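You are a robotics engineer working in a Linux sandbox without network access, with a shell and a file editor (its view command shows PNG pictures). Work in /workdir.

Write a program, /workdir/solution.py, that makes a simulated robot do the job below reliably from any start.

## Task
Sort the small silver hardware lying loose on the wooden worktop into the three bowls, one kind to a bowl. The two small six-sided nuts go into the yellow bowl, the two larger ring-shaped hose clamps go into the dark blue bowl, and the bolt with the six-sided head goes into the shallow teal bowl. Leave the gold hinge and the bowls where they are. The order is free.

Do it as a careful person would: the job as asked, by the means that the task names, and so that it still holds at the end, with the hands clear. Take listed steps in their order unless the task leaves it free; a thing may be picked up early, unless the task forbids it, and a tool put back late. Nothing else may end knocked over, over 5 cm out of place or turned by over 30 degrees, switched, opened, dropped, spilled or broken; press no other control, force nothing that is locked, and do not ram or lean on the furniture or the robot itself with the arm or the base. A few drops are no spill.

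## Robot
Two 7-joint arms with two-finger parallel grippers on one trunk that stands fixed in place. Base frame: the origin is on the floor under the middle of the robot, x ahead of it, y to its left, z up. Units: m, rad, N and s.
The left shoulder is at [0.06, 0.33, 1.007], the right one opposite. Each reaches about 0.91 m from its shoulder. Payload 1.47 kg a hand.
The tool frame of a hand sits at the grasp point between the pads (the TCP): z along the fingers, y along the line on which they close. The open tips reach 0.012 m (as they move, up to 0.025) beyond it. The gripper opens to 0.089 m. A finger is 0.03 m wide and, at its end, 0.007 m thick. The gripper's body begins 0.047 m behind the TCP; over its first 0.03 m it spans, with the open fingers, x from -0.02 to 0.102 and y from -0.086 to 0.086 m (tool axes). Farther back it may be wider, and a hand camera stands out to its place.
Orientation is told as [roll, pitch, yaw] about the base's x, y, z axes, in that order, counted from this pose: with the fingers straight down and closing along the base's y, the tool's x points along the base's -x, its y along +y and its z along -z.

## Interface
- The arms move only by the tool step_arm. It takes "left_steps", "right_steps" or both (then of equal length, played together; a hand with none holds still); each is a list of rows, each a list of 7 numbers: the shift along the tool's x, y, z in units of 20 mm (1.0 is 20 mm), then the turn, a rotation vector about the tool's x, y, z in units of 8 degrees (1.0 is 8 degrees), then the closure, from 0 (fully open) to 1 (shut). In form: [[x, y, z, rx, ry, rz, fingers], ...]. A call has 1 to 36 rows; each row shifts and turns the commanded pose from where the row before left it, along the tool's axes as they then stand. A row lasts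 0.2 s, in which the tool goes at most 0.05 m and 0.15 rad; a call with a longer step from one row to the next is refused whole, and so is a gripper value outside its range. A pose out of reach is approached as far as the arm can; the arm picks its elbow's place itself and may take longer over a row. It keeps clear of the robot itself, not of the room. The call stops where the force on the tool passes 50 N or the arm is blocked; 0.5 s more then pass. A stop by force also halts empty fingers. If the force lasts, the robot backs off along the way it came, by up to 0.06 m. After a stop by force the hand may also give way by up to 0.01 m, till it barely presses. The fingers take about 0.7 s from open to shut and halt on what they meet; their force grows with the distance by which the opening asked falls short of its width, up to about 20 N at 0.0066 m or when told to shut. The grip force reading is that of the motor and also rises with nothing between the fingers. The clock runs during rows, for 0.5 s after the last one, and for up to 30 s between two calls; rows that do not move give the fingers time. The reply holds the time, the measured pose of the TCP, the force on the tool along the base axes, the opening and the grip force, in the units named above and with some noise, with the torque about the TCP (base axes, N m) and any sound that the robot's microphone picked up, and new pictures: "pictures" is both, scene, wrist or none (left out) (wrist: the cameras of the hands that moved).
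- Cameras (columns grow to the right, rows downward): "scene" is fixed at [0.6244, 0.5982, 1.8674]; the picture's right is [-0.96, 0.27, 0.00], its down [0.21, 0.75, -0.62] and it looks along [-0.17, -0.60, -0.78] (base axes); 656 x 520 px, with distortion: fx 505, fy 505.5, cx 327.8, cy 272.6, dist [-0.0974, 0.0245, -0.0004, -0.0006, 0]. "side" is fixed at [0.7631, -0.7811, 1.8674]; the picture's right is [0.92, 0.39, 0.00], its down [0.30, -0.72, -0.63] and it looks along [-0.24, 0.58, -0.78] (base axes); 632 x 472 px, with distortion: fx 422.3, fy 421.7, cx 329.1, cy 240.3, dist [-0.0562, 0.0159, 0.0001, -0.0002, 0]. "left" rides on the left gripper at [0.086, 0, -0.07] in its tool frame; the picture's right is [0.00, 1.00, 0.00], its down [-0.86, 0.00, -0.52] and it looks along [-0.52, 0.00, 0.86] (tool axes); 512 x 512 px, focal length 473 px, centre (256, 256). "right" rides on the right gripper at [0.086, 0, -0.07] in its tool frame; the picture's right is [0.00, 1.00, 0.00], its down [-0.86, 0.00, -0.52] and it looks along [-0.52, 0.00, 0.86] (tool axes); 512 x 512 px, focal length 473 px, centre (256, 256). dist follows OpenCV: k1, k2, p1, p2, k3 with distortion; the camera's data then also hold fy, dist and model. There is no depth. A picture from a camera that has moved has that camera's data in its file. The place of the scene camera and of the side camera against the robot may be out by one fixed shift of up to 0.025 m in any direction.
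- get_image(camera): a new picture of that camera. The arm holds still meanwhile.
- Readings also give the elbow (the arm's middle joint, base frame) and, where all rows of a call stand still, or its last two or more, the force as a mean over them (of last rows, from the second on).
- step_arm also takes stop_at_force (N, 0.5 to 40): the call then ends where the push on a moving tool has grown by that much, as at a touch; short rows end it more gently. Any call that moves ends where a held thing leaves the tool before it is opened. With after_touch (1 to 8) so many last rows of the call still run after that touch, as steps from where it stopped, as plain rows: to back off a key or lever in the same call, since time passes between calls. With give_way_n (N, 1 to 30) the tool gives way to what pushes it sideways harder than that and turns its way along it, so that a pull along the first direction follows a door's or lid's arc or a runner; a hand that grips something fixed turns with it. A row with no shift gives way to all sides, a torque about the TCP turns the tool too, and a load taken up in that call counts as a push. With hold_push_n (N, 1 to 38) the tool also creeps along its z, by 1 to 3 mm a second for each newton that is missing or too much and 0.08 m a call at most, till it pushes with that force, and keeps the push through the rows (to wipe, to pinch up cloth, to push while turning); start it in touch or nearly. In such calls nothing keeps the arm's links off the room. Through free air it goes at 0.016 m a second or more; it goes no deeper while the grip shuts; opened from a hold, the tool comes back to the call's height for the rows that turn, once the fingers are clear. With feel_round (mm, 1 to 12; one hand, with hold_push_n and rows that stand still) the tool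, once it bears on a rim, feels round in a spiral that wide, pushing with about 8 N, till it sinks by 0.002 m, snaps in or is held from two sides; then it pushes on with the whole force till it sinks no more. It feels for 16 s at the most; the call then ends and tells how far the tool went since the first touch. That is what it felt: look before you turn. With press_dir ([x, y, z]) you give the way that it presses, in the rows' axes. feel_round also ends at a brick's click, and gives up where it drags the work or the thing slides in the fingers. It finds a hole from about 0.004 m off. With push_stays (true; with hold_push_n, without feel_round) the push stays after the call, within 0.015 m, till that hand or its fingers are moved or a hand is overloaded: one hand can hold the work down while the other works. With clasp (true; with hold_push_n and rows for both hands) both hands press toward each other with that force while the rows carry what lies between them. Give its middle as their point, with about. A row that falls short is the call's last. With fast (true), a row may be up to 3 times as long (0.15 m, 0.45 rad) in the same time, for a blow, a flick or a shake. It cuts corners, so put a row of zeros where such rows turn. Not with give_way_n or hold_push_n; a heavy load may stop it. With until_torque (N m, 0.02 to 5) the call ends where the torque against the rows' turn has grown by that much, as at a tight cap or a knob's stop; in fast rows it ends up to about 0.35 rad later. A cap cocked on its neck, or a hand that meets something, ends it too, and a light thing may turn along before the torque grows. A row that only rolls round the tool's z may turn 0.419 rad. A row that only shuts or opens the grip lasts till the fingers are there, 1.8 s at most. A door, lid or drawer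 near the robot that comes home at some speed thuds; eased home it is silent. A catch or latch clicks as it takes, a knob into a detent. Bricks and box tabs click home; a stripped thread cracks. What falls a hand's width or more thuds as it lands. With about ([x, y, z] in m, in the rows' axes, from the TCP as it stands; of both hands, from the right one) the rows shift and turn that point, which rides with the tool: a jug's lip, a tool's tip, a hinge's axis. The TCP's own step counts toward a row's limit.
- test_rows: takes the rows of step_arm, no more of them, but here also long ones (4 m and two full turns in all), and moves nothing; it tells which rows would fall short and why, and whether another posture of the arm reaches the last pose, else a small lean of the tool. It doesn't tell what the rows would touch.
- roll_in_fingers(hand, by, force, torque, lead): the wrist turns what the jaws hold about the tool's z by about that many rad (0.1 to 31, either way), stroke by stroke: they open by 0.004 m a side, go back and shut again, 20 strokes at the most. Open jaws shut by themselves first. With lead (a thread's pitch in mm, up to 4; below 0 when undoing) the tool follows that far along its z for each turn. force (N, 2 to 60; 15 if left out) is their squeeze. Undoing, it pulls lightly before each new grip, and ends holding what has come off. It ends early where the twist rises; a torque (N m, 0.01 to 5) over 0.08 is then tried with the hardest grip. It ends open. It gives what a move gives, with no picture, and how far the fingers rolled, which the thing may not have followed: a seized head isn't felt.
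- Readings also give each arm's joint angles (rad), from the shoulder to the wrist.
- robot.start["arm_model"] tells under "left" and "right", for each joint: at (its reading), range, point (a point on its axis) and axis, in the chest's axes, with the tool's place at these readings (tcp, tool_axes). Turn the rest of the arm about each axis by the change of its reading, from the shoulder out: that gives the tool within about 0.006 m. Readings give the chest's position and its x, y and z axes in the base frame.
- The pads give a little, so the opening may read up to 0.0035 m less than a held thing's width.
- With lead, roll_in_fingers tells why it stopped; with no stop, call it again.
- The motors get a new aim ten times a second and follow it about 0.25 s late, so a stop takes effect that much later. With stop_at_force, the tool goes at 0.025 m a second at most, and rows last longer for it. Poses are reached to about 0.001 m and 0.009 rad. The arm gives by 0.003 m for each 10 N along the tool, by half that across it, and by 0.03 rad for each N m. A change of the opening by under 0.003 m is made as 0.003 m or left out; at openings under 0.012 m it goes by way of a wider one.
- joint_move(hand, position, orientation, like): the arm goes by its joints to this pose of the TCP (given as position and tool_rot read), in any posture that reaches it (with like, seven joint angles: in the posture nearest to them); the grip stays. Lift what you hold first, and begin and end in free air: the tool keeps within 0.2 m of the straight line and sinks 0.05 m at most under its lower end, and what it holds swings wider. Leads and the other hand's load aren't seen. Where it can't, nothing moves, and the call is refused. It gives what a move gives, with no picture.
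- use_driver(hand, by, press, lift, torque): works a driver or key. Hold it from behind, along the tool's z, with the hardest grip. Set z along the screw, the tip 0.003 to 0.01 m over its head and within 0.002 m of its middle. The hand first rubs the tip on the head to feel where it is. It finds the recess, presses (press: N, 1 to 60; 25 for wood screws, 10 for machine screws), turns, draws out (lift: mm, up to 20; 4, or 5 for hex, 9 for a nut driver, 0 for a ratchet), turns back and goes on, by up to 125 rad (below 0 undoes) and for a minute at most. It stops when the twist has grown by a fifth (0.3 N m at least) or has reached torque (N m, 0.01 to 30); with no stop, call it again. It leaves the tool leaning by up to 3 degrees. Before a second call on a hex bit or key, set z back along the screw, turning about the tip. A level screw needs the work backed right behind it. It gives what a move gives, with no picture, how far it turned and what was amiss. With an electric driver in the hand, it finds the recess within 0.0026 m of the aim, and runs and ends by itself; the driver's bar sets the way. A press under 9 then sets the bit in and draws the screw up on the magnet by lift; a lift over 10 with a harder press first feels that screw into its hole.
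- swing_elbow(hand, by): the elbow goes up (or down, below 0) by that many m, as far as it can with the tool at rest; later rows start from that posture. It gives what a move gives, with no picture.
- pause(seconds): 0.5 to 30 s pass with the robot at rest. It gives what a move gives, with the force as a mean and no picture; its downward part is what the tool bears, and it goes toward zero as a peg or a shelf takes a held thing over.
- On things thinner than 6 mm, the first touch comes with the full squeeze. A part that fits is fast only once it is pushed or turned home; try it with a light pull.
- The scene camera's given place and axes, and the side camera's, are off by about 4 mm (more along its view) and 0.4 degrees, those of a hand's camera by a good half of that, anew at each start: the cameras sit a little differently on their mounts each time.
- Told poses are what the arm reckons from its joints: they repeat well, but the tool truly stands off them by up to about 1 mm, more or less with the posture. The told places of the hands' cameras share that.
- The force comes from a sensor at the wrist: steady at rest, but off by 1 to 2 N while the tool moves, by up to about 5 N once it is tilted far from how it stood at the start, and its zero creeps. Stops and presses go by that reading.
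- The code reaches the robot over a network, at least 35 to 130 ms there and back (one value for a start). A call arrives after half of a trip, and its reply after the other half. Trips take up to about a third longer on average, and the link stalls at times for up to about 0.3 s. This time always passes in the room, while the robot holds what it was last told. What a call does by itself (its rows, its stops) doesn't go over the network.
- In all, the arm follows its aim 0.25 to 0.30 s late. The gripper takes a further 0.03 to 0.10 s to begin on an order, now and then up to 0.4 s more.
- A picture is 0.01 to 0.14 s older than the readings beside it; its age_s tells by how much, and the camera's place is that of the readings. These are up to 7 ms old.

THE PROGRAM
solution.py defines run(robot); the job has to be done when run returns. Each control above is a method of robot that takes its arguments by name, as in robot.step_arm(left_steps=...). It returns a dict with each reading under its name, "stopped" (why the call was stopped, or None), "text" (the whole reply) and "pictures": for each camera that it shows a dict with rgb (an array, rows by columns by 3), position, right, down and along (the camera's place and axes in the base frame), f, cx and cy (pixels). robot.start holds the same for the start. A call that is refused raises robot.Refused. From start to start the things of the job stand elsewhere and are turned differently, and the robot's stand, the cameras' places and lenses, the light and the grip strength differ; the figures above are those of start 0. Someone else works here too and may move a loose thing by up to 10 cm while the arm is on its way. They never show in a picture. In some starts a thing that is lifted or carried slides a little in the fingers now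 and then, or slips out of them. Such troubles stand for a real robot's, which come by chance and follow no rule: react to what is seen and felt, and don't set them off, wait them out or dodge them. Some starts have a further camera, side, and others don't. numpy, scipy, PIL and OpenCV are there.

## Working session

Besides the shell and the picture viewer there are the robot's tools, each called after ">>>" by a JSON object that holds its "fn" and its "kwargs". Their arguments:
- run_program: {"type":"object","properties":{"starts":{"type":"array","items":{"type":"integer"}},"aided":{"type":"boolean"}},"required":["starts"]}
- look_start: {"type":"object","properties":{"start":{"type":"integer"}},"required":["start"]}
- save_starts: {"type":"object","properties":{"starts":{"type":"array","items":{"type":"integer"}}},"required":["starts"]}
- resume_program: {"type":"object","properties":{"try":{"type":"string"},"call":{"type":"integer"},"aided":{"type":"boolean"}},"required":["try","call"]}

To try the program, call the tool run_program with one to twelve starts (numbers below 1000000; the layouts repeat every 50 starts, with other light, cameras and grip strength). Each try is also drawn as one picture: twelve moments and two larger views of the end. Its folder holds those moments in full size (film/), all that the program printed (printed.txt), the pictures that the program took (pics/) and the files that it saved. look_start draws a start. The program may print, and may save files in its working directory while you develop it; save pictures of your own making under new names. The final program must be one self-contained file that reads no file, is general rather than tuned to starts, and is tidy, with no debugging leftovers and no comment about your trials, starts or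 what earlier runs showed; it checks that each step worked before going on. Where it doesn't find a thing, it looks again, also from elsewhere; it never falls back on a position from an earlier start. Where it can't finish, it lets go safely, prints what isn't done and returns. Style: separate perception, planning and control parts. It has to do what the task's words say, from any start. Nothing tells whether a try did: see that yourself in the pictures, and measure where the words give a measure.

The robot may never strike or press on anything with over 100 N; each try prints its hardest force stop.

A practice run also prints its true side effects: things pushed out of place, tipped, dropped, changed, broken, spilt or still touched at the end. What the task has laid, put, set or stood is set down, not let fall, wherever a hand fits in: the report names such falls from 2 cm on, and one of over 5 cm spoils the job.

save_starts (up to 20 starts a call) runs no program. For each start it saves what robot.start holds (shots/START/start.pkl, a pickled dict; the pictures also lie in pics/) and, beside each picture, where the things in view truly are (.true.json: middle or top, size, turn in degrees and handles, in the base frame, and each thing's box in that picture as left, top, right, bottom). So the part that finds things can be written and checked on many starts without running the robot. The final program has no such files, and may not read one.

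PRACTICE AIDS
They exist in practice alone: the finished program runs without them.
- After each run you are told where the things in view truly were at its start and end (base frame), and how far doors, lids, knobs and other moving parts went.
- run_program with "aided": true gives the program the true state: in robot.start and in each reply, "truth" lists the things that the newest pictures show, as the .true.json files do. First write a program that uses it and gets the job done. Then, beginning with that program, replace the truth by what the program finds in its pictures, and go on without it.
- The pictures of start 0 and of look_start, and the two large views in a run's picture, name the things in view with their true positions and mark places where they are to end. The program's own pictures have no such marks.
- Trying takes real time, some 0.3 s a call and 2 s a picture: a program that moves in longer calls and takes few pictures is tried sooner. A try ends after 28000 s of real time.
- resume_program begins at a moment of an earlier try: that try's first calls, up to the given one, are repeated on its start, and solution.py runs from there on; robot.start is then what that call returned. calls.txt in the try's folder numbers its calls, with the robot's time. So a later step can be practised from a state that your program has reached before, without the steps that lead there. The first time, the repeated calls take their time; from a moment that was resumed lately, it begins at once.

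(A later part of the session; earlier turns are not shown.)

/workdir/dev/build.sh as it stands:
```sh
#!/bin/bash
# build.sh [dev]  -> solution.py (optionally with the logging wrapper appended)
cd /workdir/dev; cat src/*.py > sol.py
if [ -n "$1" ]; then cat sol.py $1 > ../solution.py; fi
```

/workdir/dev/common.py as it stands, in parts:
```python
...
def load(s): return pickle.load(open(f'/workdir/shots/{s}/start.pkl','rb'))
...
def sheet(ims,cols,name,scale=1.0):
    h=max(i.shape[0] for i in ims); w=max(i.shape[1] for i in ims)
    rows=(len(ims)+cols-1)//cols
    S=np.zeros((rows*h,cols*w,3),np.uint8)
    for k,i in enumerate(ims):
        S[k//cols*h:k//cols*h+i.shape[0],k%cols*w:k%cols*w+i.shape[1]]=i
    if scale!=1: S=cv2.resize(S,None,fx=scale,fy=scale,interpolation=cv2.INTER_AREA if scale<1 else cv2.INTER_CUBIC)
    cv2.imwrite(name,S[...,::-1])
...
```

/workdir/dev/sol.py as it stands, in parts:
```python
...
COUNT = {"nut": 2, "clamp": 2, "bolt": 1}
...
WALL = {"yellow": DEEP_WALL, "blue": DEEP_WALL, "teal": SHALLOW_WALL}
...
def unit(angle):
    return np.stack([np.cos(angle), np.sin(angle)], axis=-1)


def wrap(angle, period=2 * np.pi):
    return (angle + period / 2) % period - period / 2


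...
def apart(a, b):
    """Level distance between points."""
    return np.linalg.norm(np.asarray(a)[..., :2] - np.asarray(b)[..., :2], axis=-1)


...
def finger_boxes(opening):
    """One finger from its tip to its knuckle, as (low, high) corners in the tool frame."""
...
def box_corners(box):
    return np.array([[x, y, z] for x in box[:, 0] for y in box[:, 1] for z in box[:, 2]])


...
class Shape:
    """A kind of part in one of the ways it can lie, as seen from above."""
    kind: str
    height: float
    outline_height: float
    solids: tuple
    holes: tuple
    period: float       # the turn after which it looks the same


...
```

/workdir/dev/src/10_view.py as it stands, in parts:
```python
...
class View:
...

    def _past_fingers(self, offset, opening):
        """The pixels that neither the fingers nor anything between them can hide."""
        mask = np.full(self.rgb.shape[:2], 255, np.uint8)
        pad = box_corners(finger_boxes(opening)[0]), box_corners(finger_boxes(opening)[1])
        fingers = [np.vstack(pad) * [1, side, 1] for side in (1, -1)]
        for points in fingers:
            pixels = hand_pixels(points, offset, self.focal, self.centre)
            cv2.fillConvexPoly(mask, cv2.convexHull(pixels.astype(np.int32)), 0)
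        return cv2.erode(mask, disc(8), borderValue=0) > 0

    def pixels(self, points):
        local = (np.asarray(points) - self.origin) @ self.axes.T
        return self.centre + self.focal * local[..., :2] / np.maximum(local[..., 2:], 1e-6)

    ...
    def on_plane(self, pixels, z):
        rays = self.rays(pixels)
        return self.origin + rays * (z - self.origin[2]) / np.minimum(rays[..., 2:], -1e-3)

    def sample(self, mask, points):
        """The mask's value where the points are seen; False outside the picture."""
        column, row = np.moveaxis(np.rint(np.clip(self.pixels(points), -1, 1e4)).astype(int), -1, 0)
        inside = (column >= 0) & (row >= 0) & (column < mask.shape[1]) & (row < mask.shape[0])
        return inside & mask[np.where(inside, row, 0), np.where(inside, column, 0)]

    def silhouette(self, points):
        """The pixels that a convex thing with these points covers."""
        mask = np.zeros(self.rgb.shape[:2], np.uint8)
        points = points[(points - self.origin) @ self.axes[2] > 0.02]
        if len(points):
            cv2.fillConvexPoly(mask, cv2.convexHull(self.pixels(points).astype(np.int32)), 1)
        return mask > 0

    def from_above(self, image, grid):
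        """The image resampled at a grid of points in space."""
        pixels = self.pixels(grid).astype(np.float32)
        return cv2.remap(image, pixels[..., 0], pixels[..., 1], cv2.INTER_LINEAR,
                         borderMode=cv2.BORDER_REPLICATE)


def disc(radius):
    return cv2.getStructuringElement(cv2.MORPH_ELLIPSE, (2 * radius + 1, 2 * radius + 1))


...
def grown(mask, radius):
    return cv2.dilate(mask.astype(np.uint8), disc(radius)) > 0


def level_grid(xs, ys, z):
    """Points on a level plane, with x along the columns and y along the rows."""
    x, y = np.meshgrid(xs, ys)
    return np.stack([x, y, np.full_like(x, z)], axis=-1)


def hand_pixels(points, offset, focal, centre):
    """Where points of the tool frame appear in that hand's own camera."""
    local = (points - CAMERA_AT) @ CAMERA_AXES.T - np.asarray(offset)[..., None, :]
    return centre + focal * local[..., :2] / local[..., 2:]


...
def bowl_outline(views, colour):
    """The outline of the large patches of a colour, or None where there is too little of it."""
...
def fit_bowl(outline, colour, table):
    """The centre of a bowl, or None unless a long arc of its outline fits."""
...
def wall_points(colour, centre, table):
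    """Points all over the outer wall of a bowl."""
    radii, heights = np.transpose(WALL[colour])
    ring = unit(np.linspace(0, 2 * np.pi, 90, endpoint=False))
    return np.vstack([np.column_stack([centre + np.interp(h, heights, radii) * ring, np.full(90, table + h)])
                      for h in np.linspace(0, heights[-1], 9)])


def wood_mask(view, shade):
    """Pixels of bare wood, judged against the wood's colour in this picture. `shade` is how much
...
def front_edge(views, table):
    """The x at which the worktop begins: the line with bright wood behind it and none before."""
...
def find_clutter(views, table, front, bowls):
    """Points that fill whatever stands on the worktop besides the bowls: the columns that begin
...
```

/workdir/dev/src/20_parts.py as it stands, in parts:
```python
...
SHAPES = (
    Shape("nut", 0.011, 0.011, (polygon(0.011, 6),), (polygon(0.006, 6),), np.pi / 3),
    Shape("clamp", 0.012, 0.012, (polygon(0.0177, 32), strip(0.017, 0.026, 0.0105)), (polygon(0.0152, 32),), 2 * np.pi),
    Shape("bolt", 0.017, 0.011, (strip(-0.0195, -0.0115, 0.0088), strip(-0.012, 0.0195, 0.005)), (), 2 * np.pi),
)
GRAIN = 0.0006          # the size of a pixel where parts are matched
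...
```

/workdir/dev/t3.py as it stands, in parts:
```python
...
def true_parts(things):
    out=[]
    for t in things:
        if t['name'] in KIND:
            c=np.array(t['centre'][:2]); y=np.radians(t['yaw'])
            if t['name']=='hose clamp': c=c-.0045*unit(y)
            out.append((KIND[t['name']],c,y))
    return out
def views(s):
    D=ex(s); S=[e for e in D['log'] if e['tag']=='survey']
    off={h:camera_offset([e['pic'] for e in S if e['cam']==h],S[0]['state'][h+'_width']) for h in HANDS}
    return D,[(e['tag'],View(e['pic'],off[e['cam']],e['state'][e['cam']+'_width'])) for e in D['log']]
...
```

View /workdir/dev/a.png

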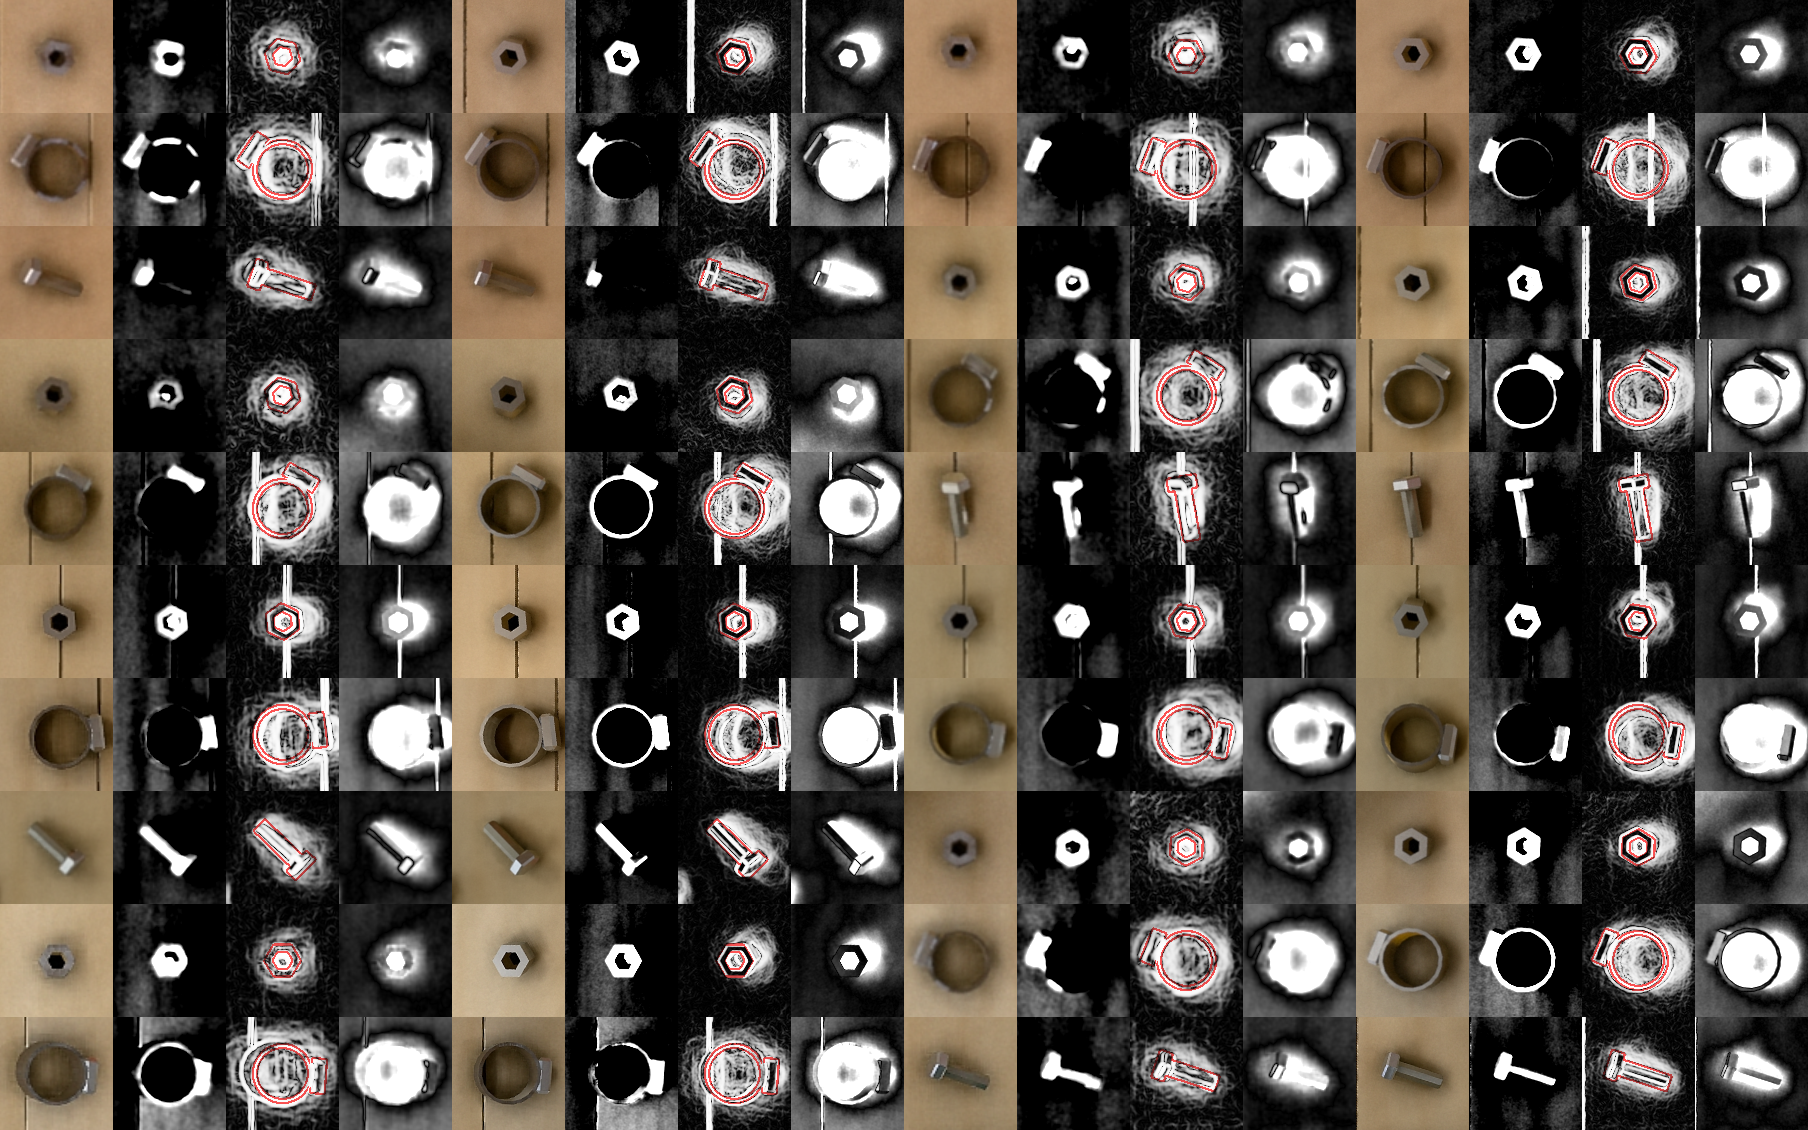

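```bash
cd /workdir/dev; python - <<'E'
p='src/20_parts.py'; s=open(p).read()
s=s[:s.index('GRAIN =')]
s+='''GRAIN = 0.0007          # the size of a pixel where parts are matched
TEMPLATE_RADIUS = 46
WEIGHTS = np.array([0.35, 0.5, 0.5, 0.15], np.float32)


def edge_field(image, floor):
    """Per pixel, the direction of the edge there as a doubled angle, so that its sign does not
    count; the vector's length tends to 1 for edges steeper than `floor`."""
    dy, dx = np.gradient(np.atleast_3d(image), axis=(0, 1))
    along, across = (dx * dx - dy * dy).sum(axis=2), (2 * dx * dy).sum(axis=2)
    return np.dstack([along, across]) / ((dx * dx + dy * dy).sum(axis=2) + floor ** 2)[..., None]


@lru_cache(maxsize=None)
def template(shape, degrees):
    """Weights for the features (grey, edge, edge, shade) of a part turned by so many degrees."""
    size, fine = 2 * TEMPLATE_RADIUS + 1, 4
    turn = np.array([unit(np.radians(degrees)), unit(np.radians(degrees + 90))])

    def drawn(outlines):
        canvas = np.zeros((size * fine, size * fine), np.float32)
        for outline in outlines:
            cv2.fillPoly(canvas, [np.rint(outline @ turn / GRAIN * fine + (size * fine - 1) / 2).astype(np.int32)], 1.0)
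        return cv2.resize(canvas, (size, size), interpolation=cv2.INTER_AREA)

    whole, hole = drawn(shape.solids), drawn(shape.holes)
    metal = whole - hole
    around = (grown(whole > 0.5, 9) & ~grown(whole > 0.5, 2)).astype(np.float32)
    edges = edge_field(cv2.GaussianBlur(metal, (0, 0), 0.7), 0.25)
    edges /= np.linalg.norm(edges, axis=2).sum()
    inside = hole if shape.holes else metal
    return np.dstack([metal / metal.sum() - around / around.sum(), edges,
                      inside / inside.sum() - around / around.sum()]).astype(np.float32)


def local_median(image, radius):
    """The median of a wide neighbourhood, for values between -2 and 2."""
    coded = np.clip(image * 64 + 128.5, 0, 255).astype(np.uint8)
    return cv2.GaussianBlur((cv2.medianBlur(coded, 2 * radius + 1).astype(np.float32) - 128) / 64, (0, 0), radius / 4)


def grey_and_shade(patch, radius):
    """How much greyer (1 for no colour at all) and how much darker than the ground each pixel is."""
    light = patch.mean(axis=2)
    tint = patch - light[..., None]
    ground = np.median(tint.reshape(-1, 3), axis=0)
    grey = 1.0 - tint @ ground / (ground @ ground + 1e-3)
    light -= np.median(light)
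    return grey - local_median(grey, radius), local_median(light, radius) - light


def features(view, centre, z, reach):
    """The picture around a point, seen from above on the plane z, as the templates weigh it."""
    steps = np.arange(-TEMPLATE_RADIUS - reach, TEMPLATE_RADIUS + reach + 1) * GRAIN
    patch = view.from_above(view.log, level_grid(centre[0] + steps, centre[1] + steps, z))
    grey, shade = grey_and_shade(patch, 36)
    coarse = max(1.0, np.linalg.norm(view.origin - [*centre[:2], z]) / view.focal / GRAIN)
    crisp = np.dstack([shade, 0.5 * grey])
    crisp -= cv2.GaussianBlur(crisp, (0, 0), 3.0)
    return np.dstack([np.clip(2.5 * grey, -0.3, 1.0), edge_field(crisp, 0.035 / coarse),
                      np.clip(1.5 * shade, 0.0, 1.0)]).astype(np.float32)


@dataclass(eq=False)
class Part:
    shape: Shape
    at: np.ndarray      # on the surface that it lies on
    yaw: float
    score: float


def match(view, shape, centre, ground, reach=0.012):
    """The best fit of a shape near a point, lying on the plane z = ground."""
    reach = int(reach / GRAIN)
    centre = view.on_plane(view.pixels([*centre[:2], ground + 0.008]), ground + shape.outline_height)
    seen = features(view, centre, centre[2], reach) * WEIGHTS

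    def fit(degrees):
        scores = cv2.matchTemplate(seen, template(shape, degrees % 360), cv2.TM_CCORR)
        _, score, _, cell = cv2.minMaxLoc(scores)
        return score, degrees, cell

    _, rough, _ = max(fit(degrees) for degrees in range(0, round(np.degrees(shape.period)), 15))
    score, degrees, cell = max(fit(rough + step) for step in range(-9, 10, 3))
    at = centre[:2] + (np.array(cell) - reach) * GRAIN
    part = Part(shape, np.append(at, ground), np.radians(degrees), score)
    n = 2 * TEMPLATE_RADIUS + 1
    t = (seen[cell[1]:cell[1] + n, cell[0]:cell[0] + n] / WEIGHTS * template(shape, degrees % 360)).sum(axis=(0, 1))
    part.terms = np.array([t[0], t[1] + t[2], t[3]])
    return part


def blobs(view, ground, allowed):
    """Points on the plane z = ground where something small stands out from it."""
    step = 0.0015
    corners = view.on_plane(np.array([[0, 0], [0, 1], [1, 0], [1, 1]]) * view.rgb.shape[1::-1], ground)
    low, high = (np.clip(f(corners[:, :2], axis=0), view.origin[:2] - 0.5, view.origin[:2] + 0.5) for f in (np.min, np.max))
    grid = level_grid(np.arange(low[0], high[0], step), np.arange(low[1], high[1], step), ground + 0.008)
    valid = view.sample(allowed, grid)
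    if valid.sum() < 500:
        return []
    patch = view.from_above(view.log, grid)
    patch[~valid] = np.median(patch[valid], axis=0)
    grey, shade = grey_and_shade(patch, 20)
    stands_out = cv2.morphologyEx(np.clip(2 * grey, 0, 1) + np.clip(1.5 * shade, 0, 1), cv2.MORPH_OPEN, disc(1))
    stands_out = cv2.GaussianBlur(stands_out, (0, 0), 6)
    return grid[valid & (stands_out > 0.2) & (stands_out == cv2.dilate(stands_out, disc(10)))]
'''
open(p,'w').write(s)
E
./build.sh; cat > t4.py <<'E'
from t3 import *
import multiprocessing as mp
cv2.setNumThreads(1)
def one(s):
    D,V=views(s); S=[v for t,v in V if t=='survey']; z=.94
    O={c:bowl_outline(S,c) for c in WALL}; B={c:fit_bowl(O[c],c,z) for c in O}; f=front_edge(S,z)
    TP=true_parts(D['things']); R=[]; t0=time.time()
    for i,(tag,v) in enumerate(V):
        ok=v.open&~grown(np.any([v.silhouette(wall_points(c,at,z)) for c,at in B.items()],axis=0),3)
        bl=[b for b in blobs(v,z,ok) if b[0]>f]
        for k,c,y in TP:
            ring=np.column_stack([c+.02*unit(np.arange(12)*.52),np.full(12,.95)])
            if v.sample(ok,ring).all():
                R.append(dict(s=s,i=i,tag=tag,what='prop',kind=k,d=min([apart(b,c) for b in bl]+[1])))
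        wood=wood_mask(v,1.0)
        for b in bl:
            ring=np.column_stack([b[:2]+.035*unit(np.arange(36)*.1745),np.full(36,z)])
            w=v.sample(wood,ring).sum()/max(1,v.sample(ok,ring).sum())
            if w<.7: continue
            k,c,y=min(TP,key=lambda t:apart(t[1],b)); true=apart(c,b)<.035
            ring=np.column_stack([c+.02*unit(np.arange(12)*.52),np.full(12,.95)])
            M=[match(v,sh,b,z) for sh in SHAPES]
            st=np.arange(-56,57)*GRAIN
            R.append(dict(s=s,i=i,tag=tag,what='match',kind=k if true else None,full=bool(v.sample(ok,ring).all()),c=c,y=y,b=b,w=w,M=[(m.shape.kind,m.at,m.yaw,m.score,m.terms) for m in M],im=v.from_above(v.rgb,level_grid(b[0]+st,b[1]+st,.95))))
    return R,time.time()-t0
if __name__=='__main__':
    out=mp.Pool(2).map(one,range(20)); print([round(t) for _,t in out])
    pickle.dump(sum([r for r,_ in out],[]),open('R.pkl','wb'))
E
cat > t5.py <<'E'
from t3 import *
R=pickle.load(open('R.pkl','rb'))
pc=lambda a:np.round(np.percentile(a,[0,5,50,95,100]),3)
for tag in ('survey','near','close'):
    for k in COUNT:
        d=[r['d'] for r in R if r['what']=='prop' and r['tag']==tag and r['kind']==k]
        Q=[r for r in R if r['what']=='match' and r['tag']==tag and r['kind']==k and r['full']]
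        own=[[m for m in r['M'] if m[0]==k][0] for r in Q]; oth=[max(m[3] for m in r['M'] if m[0]!=k) for r in Q]
        per=np.pi/3 if k=='nut' else 2*np.pi
        print(tag,k,len(d),'prop',pc(d)[2:],'own',pc([m[3] for m in own]),'margin',pc([m[3]-o for m,o in zip(own,oth)])[:3],'pos',pc([apart(m[1],r['c'])*1000 for m,r in zip(own,Q)])[2:].round(1),'yaw',pc([abs(np.degrees(wrap(m[2]-r['y'],per))) for m,r in zip(own,Q)])[2:].round(), 'terms',np.round(np.percentile([m[4] for m in own],5,axis=0),2),np.round(np.median([m[4] for m in own],0),2))
    Q=[r for r in R if r['what']=='match' and r['tag']==tag and r['kind'] is None]
    print(tag,'false',len(Q),pc([max(m[3] for m in r['M']) for r in Q]))
def lab(r):
    im=cv2.resize(r['im'],None,fx=1.4,fy=1.4); m=max(r['M'],key=lambda m:m[3])
    for j,t in enumerate((f"{r['s']} {r['tag']} {r['kind']}",f"{m[0]} {m[3]:.2f}",' '.join(f'{x:.2f}' for x in m[4]))): cv2.putText(im,t,(2,(11,138,152)[j]),0,.4,(255,255,255),1)
    return im
Q=[r for r in R if r['what']=='match']
F=sorted([r for r in Q if r['kind'] is None],key=lambda r:-max(m[3] for m in r['M']))[:20]
own=lambda r:[m for m in r['M'] if m[0]==r['kind']][0][3]
T=[r for r in Q if r['kind'] and r['full']]
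sheet([lab(r) for r in F+sorted(T,key=own)[:20]+sorted(T,key=lambda r:own(r)-max(m[3] for m in r['M'] if m[0]!=r['kind']))[:20]],10,'a.png')
E
time timeout 550 python t4.py; python t5.py
```

```text
[24, 33, 31, 26, 27, 26, 29, 23, 29, 27, 24, 32, 29, 23, 25, 23, 18, 25, 29, 25]
survey nut 80 prop [0.002 0.005 0.005] own [0.351 0.566 0.756 0.844 0.856] margin [0.21  0.363 0.508] pos [1.6 3.3 4.6] yaw [1. 2. 6.] terms [0.58 0.47 0.55] [1.02 0.61 0.64]
survey clamp 75 prop [0.012 0.017 0.018] own [0.26  0.334 0.463 0.584 0.623] margin [-0.052  0.038  0.187] pos [2.7 5.  7.3] yaw [ 3.  9. 14.] terms [0.21 0.34 0.16] [0.41 0.53 0.33]
survey bolt 42 prop [0.004 0.008 0.01 ] own [0.299 0.337 0.49  0.596 0.658] margin [0.017 0.094 0.239] pos [2.3 4.2 4.7] yaw [3. 7. 9.] terms [ 0.34  0.3  -0.06] [0.75 0.44 0.06]
survey false 1301 [0.019 0.109 0.22  0.341 0.539]
near nut 47 prop [0.002 0.004 0.004] own [0.455 0.766 0.835 0.874 0.898] margin [0.253 0.472 0.566] pos [1.2 2.5 2.8] yaw [1. 2. 3.] terms [0.97 0.64 0.54] [1.09 0.71 0.62]
near clamp 47 prop [0.012 0.017 0.02 ] own [0.225 0.396 0.529 0.599 0.616] margin [-0.067  0.131  0.237] pos [2.  3.8 8.6] yaw [ 2.  7. 19.] terms [0.21 0.5  0.22] [0.46 0.6  0.38]
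near bolt 23 prop [0.004 0.007 0.008] own [0.251 0.263 0.496 0.627 0.662] margin [0.084 0.097 0.251] pos [2.  3.8 4.4] yaw [1. 4. 7.] terms [ 0.19  0.28 -0.02] [0.72 0.48 0.09]
near false 218 [0.033 0.068 0.234 0.337 0.424]
close nut 44 prop [0.004 0.005 0.007] own [0.762 0.784 0.846 0.882 0.886] margin [0.536 0.559 0.611] pos [1.1 2.1 2.2] yaw [1. 2. 2.] terms [1.   0.67 0.49] [1.09 0.76 0.55]
close clamp 42 prop [0.011 0.016 0.019] own [0.239 0.348 0.572 0.659 0.665] margin [-0.011  0.039  0.303] pos [2.  5.8 6.9] yaw [ 3.  7. 16.] terms [0.18 0.47 0.2 ] [0.56 0.64 0.38]
close bolt 21 prop [0.004 0.009 0.009] own [0.247 0.369 0.467 0.565 0.604] margin [0.093 0.136 0.228] pos [2.  3.6 3.7] yaw [3. 7. 8.] terms [ 0.41  0.29 -0.06] [0.65 0.44 0.07]
close false 286 [0.036 0.102 0.244 0.392 0.475]
real	5m8.591s
user	9m15.835s
sys	0m0.784s
```

View /workdir/dev/a.png

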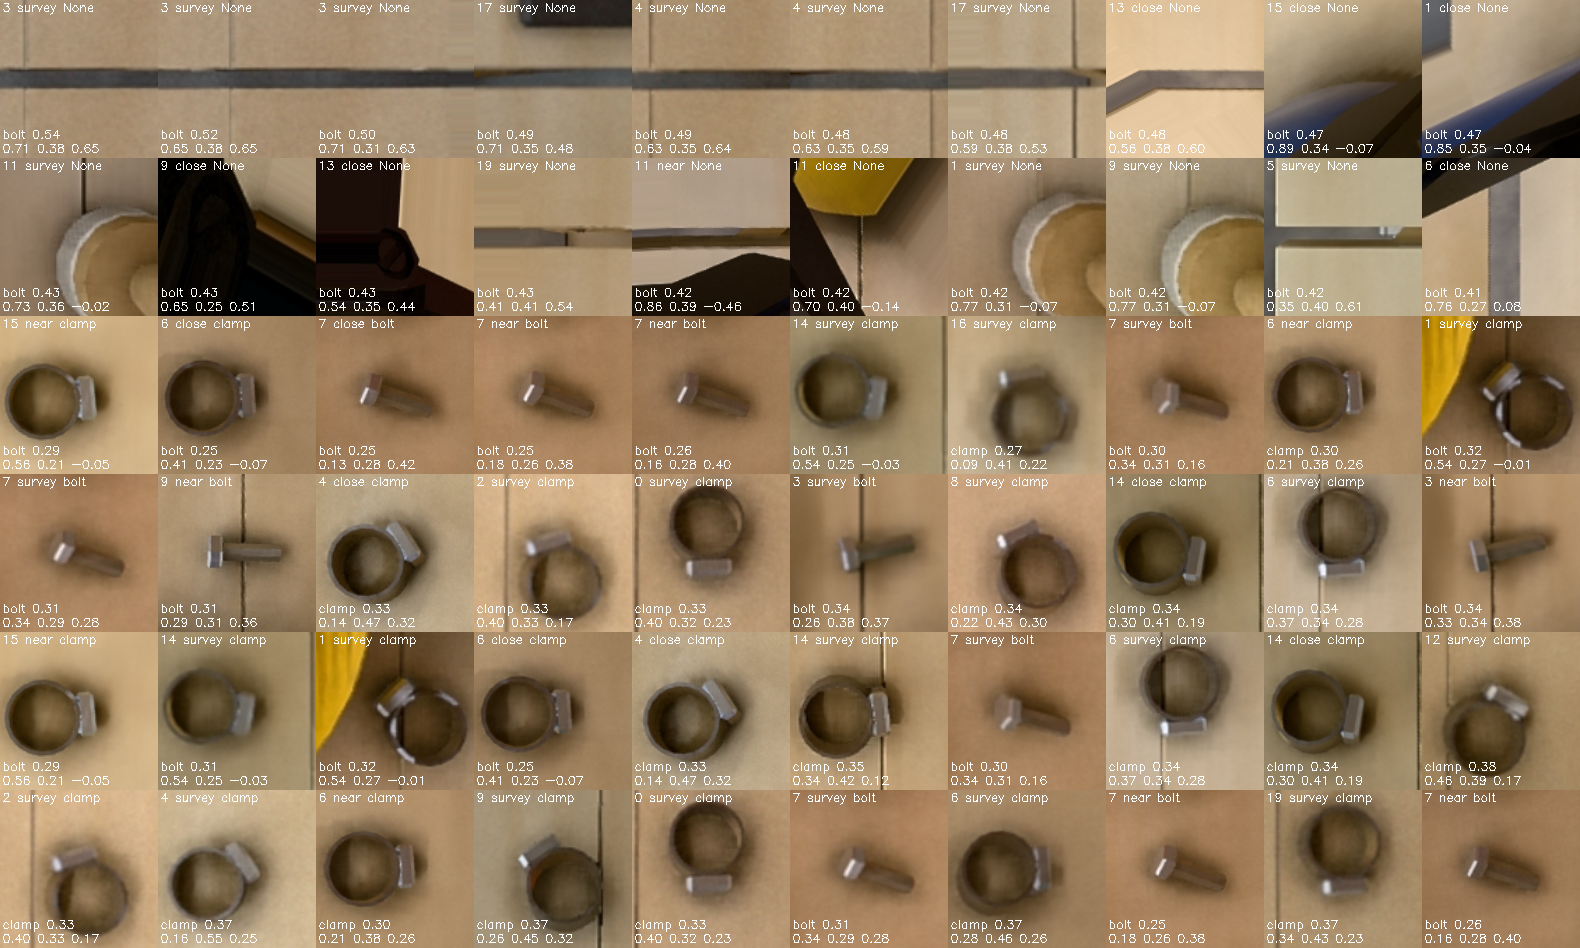

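```bash
cd /workdir/dev; cat > t6.py <<'E'
from t3 import *
R=pickle.load(open('R.pkl','rb'))
acc={}
for s in range(20):
    D,V=views(s)
    pickle.dump((D['things'],[(t,v) for t,v in V]),open(f'/tmp/V{s}.pkl','wb'))
    for r in R:
        if r['s']==s and r['what']=='match' and r['kind'] and r['full']:
            m=[m for m in r['M'] if m[0]==r['kind']][0]
            if apart(m[1],r['c'])>.004: continue
            v=V[r['i']][1]; st=np.arange(-160,161)*.0002
            g=level_grid(st,st,0); y=m[2]; P=m[1][:2]+g[...,:1]*unit(y)+g[...,1:2]*unit(y+np.pi/2)
            p=v.from_above(v.log,np.dstack([P,np.full(P.shape[:2],.9515)]))
            gr,sh=grey_and_shade(p,120)
            e=np.hypot(*np.gradient(sh))+.5*np.hypot(*np.gradient(gr))
            acc.setdefault((r['kind'],r['tag']=='survey'),[]).append(np.dstack([np.clip(2.5*gr,-.3,1),np.clip(sh*1.5,0,1),np.clip(e*40,0,1)]))
            acc.setdefault('d'+r['kind'],[]).append((r['c']-m[1][:2])@np.array([unit(y),unit(y+np.pi/2)]).T)
ims=[]
for k in COUNT:
    print(k,np.mean(acc['d'+k],0))
    for sv in (False,True):
        A=np.mean(acc[k,sv],0)
        for c in range(3):
            im=np.dstack([np.clip(A[...,c]*255,0,255).astype(np.uint8)]*3)
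            for t in range(-30,31,5): im[160+t*5,::8]=(255,0,0); im[::8,160+t*5]=(255,0,0)
            ims.append(im)
sheet(ims,6,'a.png')
E
time python t6.py; du -sh /tmp/V0.pkl; df -h /tmp | tail -1
```

```text
nut [-1.66199067e-05 -2.04537368e-04]
clamp [-2.14596931e-04  3.71233722e-05]
bolt [-0.00118838 -0.0001594 ]
89M	/tmp/V0.pkl
/dev/vda        252G  3.9G   78G   5% /
real	0m41.060s
user	0m37.664s
sys	0m3.846s
```

View /workdir/dev/a.png

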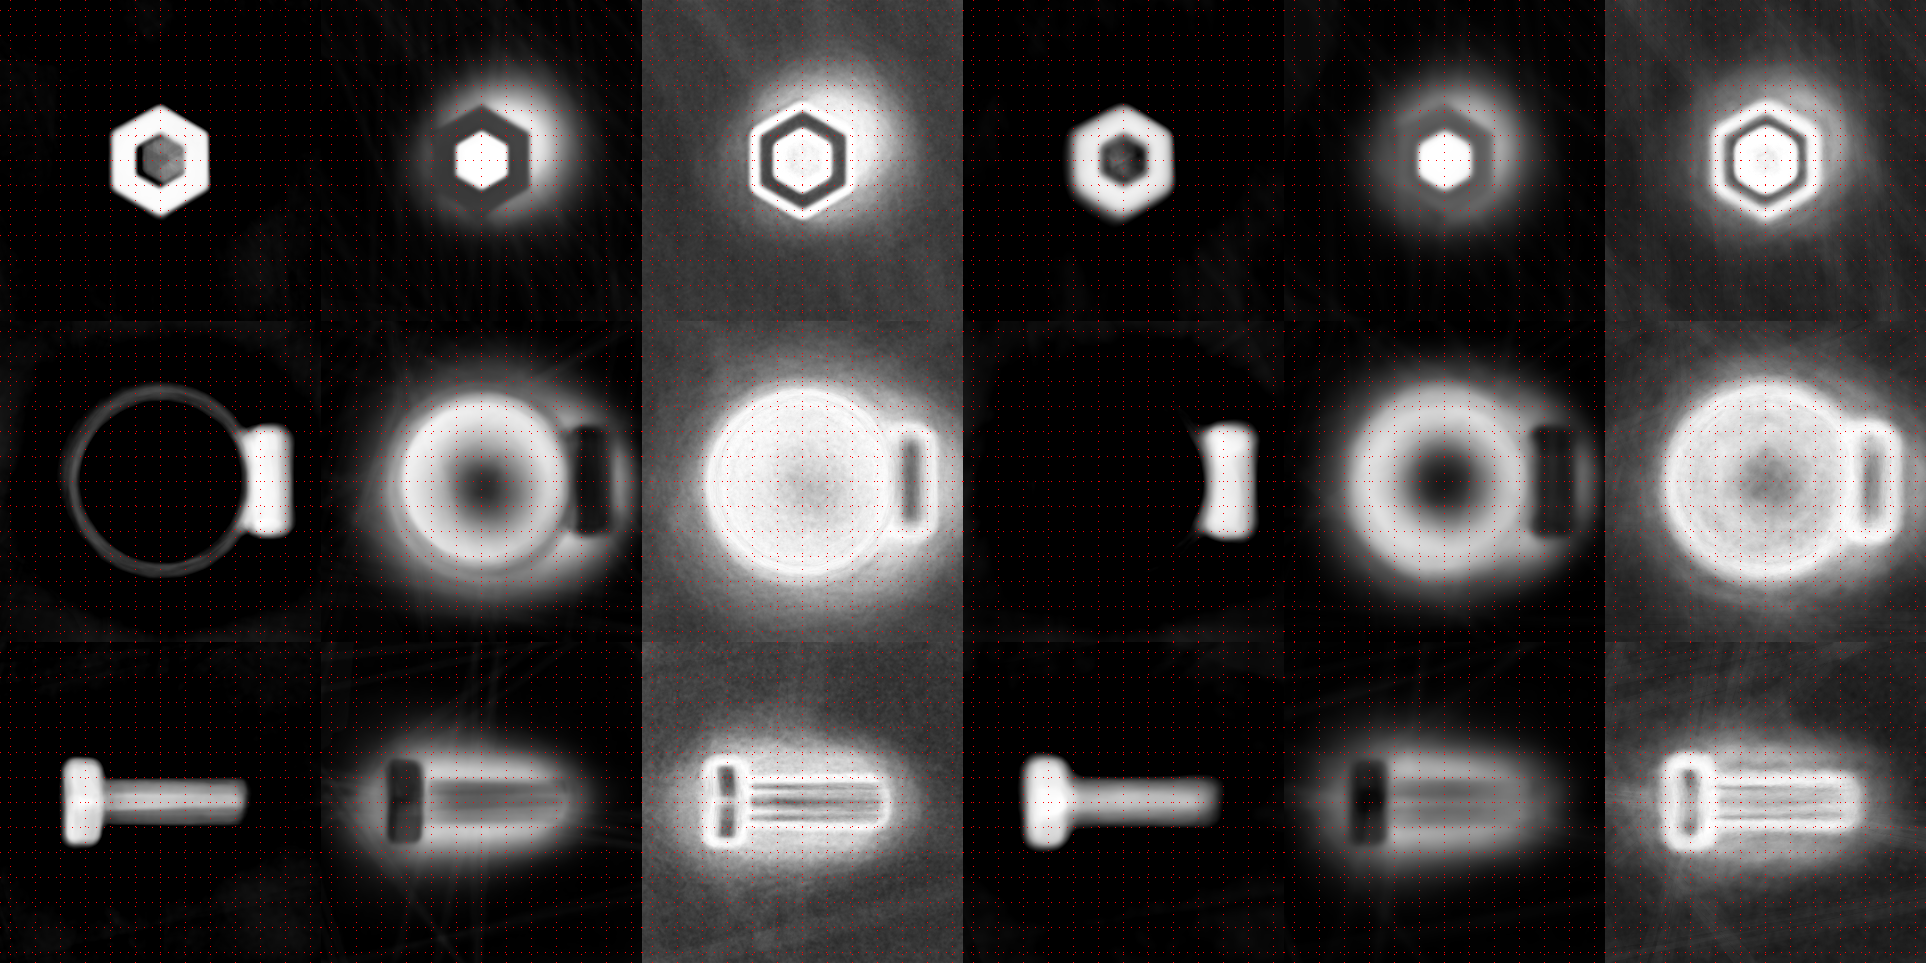

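```bash
cd /workdir/dev; python - <<'E'
p='src/10_view.py'; s=open(p).read()
a=s.index('    def _past_fingers'); b=s.index('    def pixels(')
s=s[:a]+'''    def _past_fingers(self, offset, opening):
        """The pixels that the fingers do not hide."""
        mask = np.full(self.rgb.shape[:2], 255, np.uint8)
        for box in finger_boxes(opening):
            for side in (1, -1):
                pixels = hand_pixels(box_corners(box) * [1, side, 1], offset, self.focal, self.centre)
                cv2.fillConvexPoly(mask, cv2.convexHull(pixels.astype(np.int32)), 0)
        return cv2.erode(mask, disc(6), borderValue=0) > 0

'''+s[b:]
open(p,'w').write(s)
E
cat > src/20_parts.py <<'E'


# =====================================================================================
# Perception: parts
# =====================================================================================

def polygon(radius, corners):
    return radius * unit((np.arange(corners) + 0.5) * 2 * np.pi / corners)


def strip(start, end, half_width):
    return np.array([[start, -half_width], [end, -half_width], [end, half_width], [start, half_width]])


@dataclass(eq=False)
class Shape:
    """A kind of part in one of the ways it can lie, as seen from above."""
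    kind: str
    height: float
    solids: tuple           # outlines of its metal faces
    shade: np.ndarray       # outline of where it is dark
    holes: tuple = ()
    facets: tuple = ()
    period: int = 360       # degrees after which it looks the same
    outline_height: float = 0.0115


SHAPES = (
    Shape("nut", 0.011, (polygon(0.011, 6),), polygon(0.006, 6), holes=(polygon(0.006, 6),), period=60),
    Shape("clamp", 0.012, (polygon(0.0188, 32), strip(0.018, 0.0262, 0.0108)), polygon(0.017, 32),
          holes=(polygon(0.0166, 32),)),
    Shape("bolt", 0.017, (strip(-0.0185, -0.011, 0.0087), strip(-0.011, 0.018, 0.0047)),
          strip(-0.010, 0.017, 0.009), facets=(strip(-0.011, 0.018, 0.002),)),
)

GRAIN = 0.0008          # the size of a pixel where parts are matched
TEMPLATE_RADIUS = 46
SEARCH_RADIUS = 26
WEIGHTS = np.array([0.3, 0.6, 0.6, 0.25], np.float32)


def edge_field(image, floor):
    """Per pixel, the direction of the edge there as a doubled angle, so that its sign does not
    count; the vector's length tends to 1 for edges steeper than `floor`."""
    dy, dx = np.gradient(np.atleast_3d(image), axis=(0, 1))
    along, across = (dx * dx - dy * dy).sum(axis=2), (2 * dx * dy).sum(axis=2)
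    return np.dstack([along, across]) / ((dx * dx + dy * dy).sum(axis=2) + floor ** 2)[..., None]


@lru_cache(maxsize=None)
def template(shape, degrees):
    """Weights for the features (grey, edge, edge, shade) of a part turned by so many degrees,
    and the band around it in which there is nothing but ground."""
    size, fine = 2 * TEMPLATE_RADIUS + 1, 4
    turn = unit(np.radians([degrees, degrees + 90]))

    def drawn(outline):
        canvas = np.zeros((size * fine, size * fine), np.float32)
        cv2.fillPoly(canvas, [np.rint(outline @ turn / GRAIN * fine + (size * fine - 1) / 2).astype(np.int32)], 1.0)
        return cv2.resize(canvas, (size, size), interpolation=cv2.INTER_AREA)

    def mean_of(mask):
        return mask / mask.sum()

    solids, holes = [drawn(s) for s in shape.solids], [drawn(h) for h in shape.holes]
    whole = sum(solids) > 0.5
    band = grown(whole, 12) & ~grown(whole, 6)
    grey = np.mean([mean_of(np.clip(solid - sum(holes), 0, 1)) for solid in solids], axis=0)
    edges = sum(edge_field(cv2.GaussianBlur(mask, (0, 0), 0.6), 0.25)
                for mask in solids + holes + [drawn(f) for f in shape.facets])
    weights = np.dstack([grey - mean_of(grown(whole, 6) & ~grown(whole, 1)),
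                         edges / np.linalg.norm(edges, axis=2).sum(), mean_of(drawn(shape.shade)) - mean_of(band)])
    return weights.astype(np.float32), band


def local_median(image, radius):
    """The median of a wide neighbourhood, for values between -2 and 2."""
    coded = np.clip(image * 64 + 128.5, 0, 255).astype(np.uint8)
    return cv2.GaussianBlur((cv2.medianBlur(coded, 2 * radius + 1).astype(np.float32) - 128) / 64, (0, 0), radius / 4)


def grey_and_shade(view, grid, ground, radius):
    """How much greyer (1 for no colour at all) and how much darker than the ground around them
    the points of a grid look, and which of them lie in the mask `ground`."""
    valid = view.sample(ground, grid)
    patch = view.from_above(view.log, grid)
    usual = np.median(patch[valid], axis=0) if valid.any() else np.zeros(3, np.float32)
    patch[~valid] = usual
    tint = usual - usual.mean()
    grey = (usual - patch) @ tint / (tint @ tint + 1e-3)
    shade = (usual - patch).mean(axis=2)
    return grey - local_median(grey, radius), shade - local_median(shade, radius), valid


def features(view, centre, ground):
    """The picture around a point, seen from above, as the templates weigh it."""
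    steps = np.arange(-TEMPLATE_RADIUS - SEARCH_RADIUS, TEMPLATE_RADIUS + SEARCH_RADIUS + 1) * GRAIN
    grey, shade, valid = grey_and_shade(view, level_grid(centre[0] + steps, centre[1] + steps, centre[2]), ground, 40)
    coarse = max(1.0, np.linalg.norm(view.origin - centre) / view.focal / GRAIN)
    crisp = np.dstack([shade, 0.5 * grey])
    crisp -= cv2.GaussianBlur(crisp, (0, 0), 2.5)
    edges = edge_field(crisp, 0.035 / coarse) * ~grown(~valid, 2)[..., None]
    return np.dstack([np.clip(2.5 * grey, -0.3, 1.0), edges, np.clip(1.5 * shade, 0.0, 1.0)]).astype(np.float32)


@dataclass(eq=False)
class Part:
    shape: Shape
    at: np.ndarray      # on the surface that it lies on
    yaw: float
    score: float


def match(view, shape, pixel, z, ground):
    """The best fit of a shape near a pixel, lying on the plane at height z."""
    centre = view.on_plane(pixel, z + shape.outline_height)
    seen = features(view, centre, ground)
    weighted = seen * WEIGHTS

    def fit(degrees):
        _, score, _, cell = cv2.minMaxLoc(cv2.matchTemplate(weighted, template(shape, degrees % 360)[0], cv2.TM_CCORR))
        return score, degrees % 360, cell

    rough = max(fit(degrees) for degrees in range(0, shape.period, 15))[1]
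    score, degrees, (column, row) = max(fit(rough + step) for step in range(-6, 7, 3))
    weights, band = template(shape, degrees)
    window = seen[row:row + len(band), column:column + len(band)]
    spill = cv2.GaussianBlur(window[..., 0], (0, 0), 2.5)[band].max()
    at = centre[:2] + (np.array([column, row]) - SEARCH_RADIUS) * GRAIN
    part = Part(shape, np.append(at, z), np.radians(degrees), score - 0.3 * max(spill, 0.0))
    t = (window * weights).sum(axis=(0, 1))
    part.terms = np.array([t[0], t[1] + t[2], t[3], spill])
    return part


def blobs(view, z, ground):
    """Pixels at which something small stands out from the ground, a plane at height z."""
    step = 0.0015
    corners = view.on_plane(np.array([[0, 0], [0, 1], [1, 0], [1, 1]]) * view.rgb.shape[1::-1], z)[:, :2]
    corners = np.clip(corners, view.origin[:2] - 0.5, view.origin[:2] + 0.5)
    grid = level_grid(*(np.arange(c.min(), c.max() + step, step) for c in corners.T), z + 0.008)
    grey, shade, valid = grey_and_shade(view, grid, ground, 22)
    stands_out = cv2.morphologyEx(np.clip(2 * grey, 0, 1) + np.clip(1.5 * shade, 0, 1), cv2.MORPH_OPEN, disc(1))
    soft = cv2.GaussianBlur(stands_out, (0, 0), 7)
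    peaks = valid & (soft > 0.17) & (soft == cv2.dilate(soft, disc(10)))
    return view.pixels(grid[peaks & (cv2.dilate(stands_out, disc(12)) > 0.6)])
E
./build.sh; cat > t4.py <<'E'
from t3 import *
import multiprocessing as mp
cv2.setNumThreads(1)
def one(s):
    D,V=views(s); S=[v for t,v in V if t=='survey']; z=.94
    O={c:bowl_outline(S,c) for c in WALL}; B={c:fit_bowl(O[c],c,z) for c in O}; f=front_edge(S,z)
    TP=true_parts(D['things']); R=[]; t0=time.time(); C=find_clutter(S,z,f,B); C=C[C[:,2]<z+.01]
    for i,(tag,v) in enumerate(V):
        ok=v.open&~grown(np.any([v.silhouette(wall_points(c,at,z)) for c,at in B.items()],axis=0),4)
        ok&=v.on_plane(np.dstack(np.meshgrid(np.arange(512),np.arange(512))),z)[...,0]>f+.004
        px=blobs(v,z,ok); bl=v.on_plane(px,z+.008)
        for k,c,y in TP:
            ring=np.column_stack([c+.02*unit(np.arange(12)*.52),np.full(12,.95)])
            if v.sample(ok,ring).all():
                R.append(dict(s=s,i=i,tag=tag,what='prop',kind=k,d=min([apart(b,c) for b in bl]+[1])))
        wood=wood_mask(v,1.0)
        for p,b in zip(px,bl):
            ring=np.column_stack([b[:2]+.035*unit(np.arange(36)*.1745),np.full(36,z)])
            w=v.sample(wood&ok,ring).sum()/max(12,v.sample(ok,ring).sum())
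            if w<.7: continue
            k,c,y=min(TP,key=lambda t:apart(t[1],b)); true=apart(c,b)<.035
            ring=np.column_stack([c+.02*unit(np.arange(12)*.52),np.full(12,.95)])
            M=[match(v,sh,p,z,ok) for sh in SHAPES]
            st=np.arange(-56,57)*GRAIN
            R.append(dict(s=s,i=i,tag=tag,what='match',kind=k if true else None,full=bool(v.sample(ok,ring).all()),c=c,y=y,b=b,w=w,cl=apart(C,b).min(),M=[(m.shape.kind,m.at,m.yaw,m.score,m.terms) for m in M],im=v.from_above(v.rgb,level_grid(b[0]+st,b[1]+st,.95))))
    return R,time.time()-t0
if __name__=='__main__':
    out=mp.Pool(2).map(one,range(20)); print([round(t) for _,t in out])
    pickle.dump(sum([r for r,_ in out],[]),open('R.pkl','wb'))
E
rm /tmp/V*.pkl; time timeout 570 python t4.py; python t5.py
```

```text
[28, 28, 29, 31, 26, 22, 24, 26, 27, 25, 25, 31, 35, 33, 35, 29, 30, 36, 32, 37]
survey nut 82 prop [0.002 0.005 0.005] own [0.401 0.625 0.774 0.867 0.886] margin [0.218 0.44  0.602] pos [1.8 3.2 4.2] yaw [1. 3. 6.] terms [0.55 0.46 0.7  0.03] [0.95 0.58 0.78 0.17]
survey clamp 77 prop [0.008 0.012 0.013] own [0.404 0.487 0.616 0.749 0.839] margin [0.131 0.245 0.371] pos [1.8 3.5 4.9] yaw [ 1.  5. 10.] terms [0.31 0.45 0.6  0.06] [0.57 0.56 0.71 0.18]
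survey bolt 42 prop [0.004 0.007 0.009] own [0.365 0.416 0.57  0.671 0.706] margin [0.114 0.2   0.356] pos [2.2 5.1 6.4] yaw [ 3.  7. 13.] terms [0.51 0.29 0.26 0.03] [0.85 0.47 0.37 0.16]
survey false 1054 [-0.119  0.002  0.174  0.303  0.426]
near nut 48 prop [0.002 0.004 0.004] own [0.596 0.798 0.895 0.961 1.007] margin [0.395 0.624 0.716] pos [1.2 2.5 2.9] yaw [1. 2. 3.] terms [ 0.86  0.62  0.73 -0.01] [1.09 0.7  0.79 0.14]
near clamp 47 prop [0.008 0.012 0.015] own [0.495 0.608 0.731 0.823 0.84 ] margin [0.282 0.349 0.453] pos [1.2 2.  3. ] yaw [1. 3. 9.] terms [0.44 0.61 0.65 0.06] [0.69 0.68 0.73 0.21]
near bolt 23 prop [0.004 0.006 0.008] own [0.404 0.417 0.592 0.805 0.849] margin [0.241 0.266 0.427] pos [1.7 2.4 3.2] yaw [1. 3. 7.] terms [0.39 0.36 0.3  0.03] [0.83 0.53 0.42 0.2 ]
near false 152 [-0.036  0.035  0.159  0.316  0.364]
close nut 45 prop [0.004 0.006 0.007] own [0.659 0.786 0.881 0.964 1.002] margin [0.47  0.605 0.693] pos [1.1 2.2 2.5] yaw [1. 2. 2.] terms [0.97 0.63 0.57 0.02] [1.07 0.74 0.69 0.17]
close clamp 44 prop [0.006 0.011 0.014] own [0.498 0.59  0.809 0.909 0.925] margin [0.26  0.355 0.538] pos [1.  2.4 2.6] yaw [2. 4. 6.] terms [0.47 0.62 0.59 0.07] [0.85 0.74 0.68 0.18]
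close bolt 22 prop [0.004 0.008 0.008] own [0.385 0.452 0.564 0.749 0.759] margin [0.238 0.275 0.401] pos [1.8 3.1 3.5] yaw [2. 6. 8.] terms [0.53 0.42 0.12 0.07] [0.82 0.48 0.39 0.18]
close false 112 [-0.016  0.02   0.189  0.305  0.354]
real	5m45.233s
user	10m14.149s
sys	0m0.892s
```

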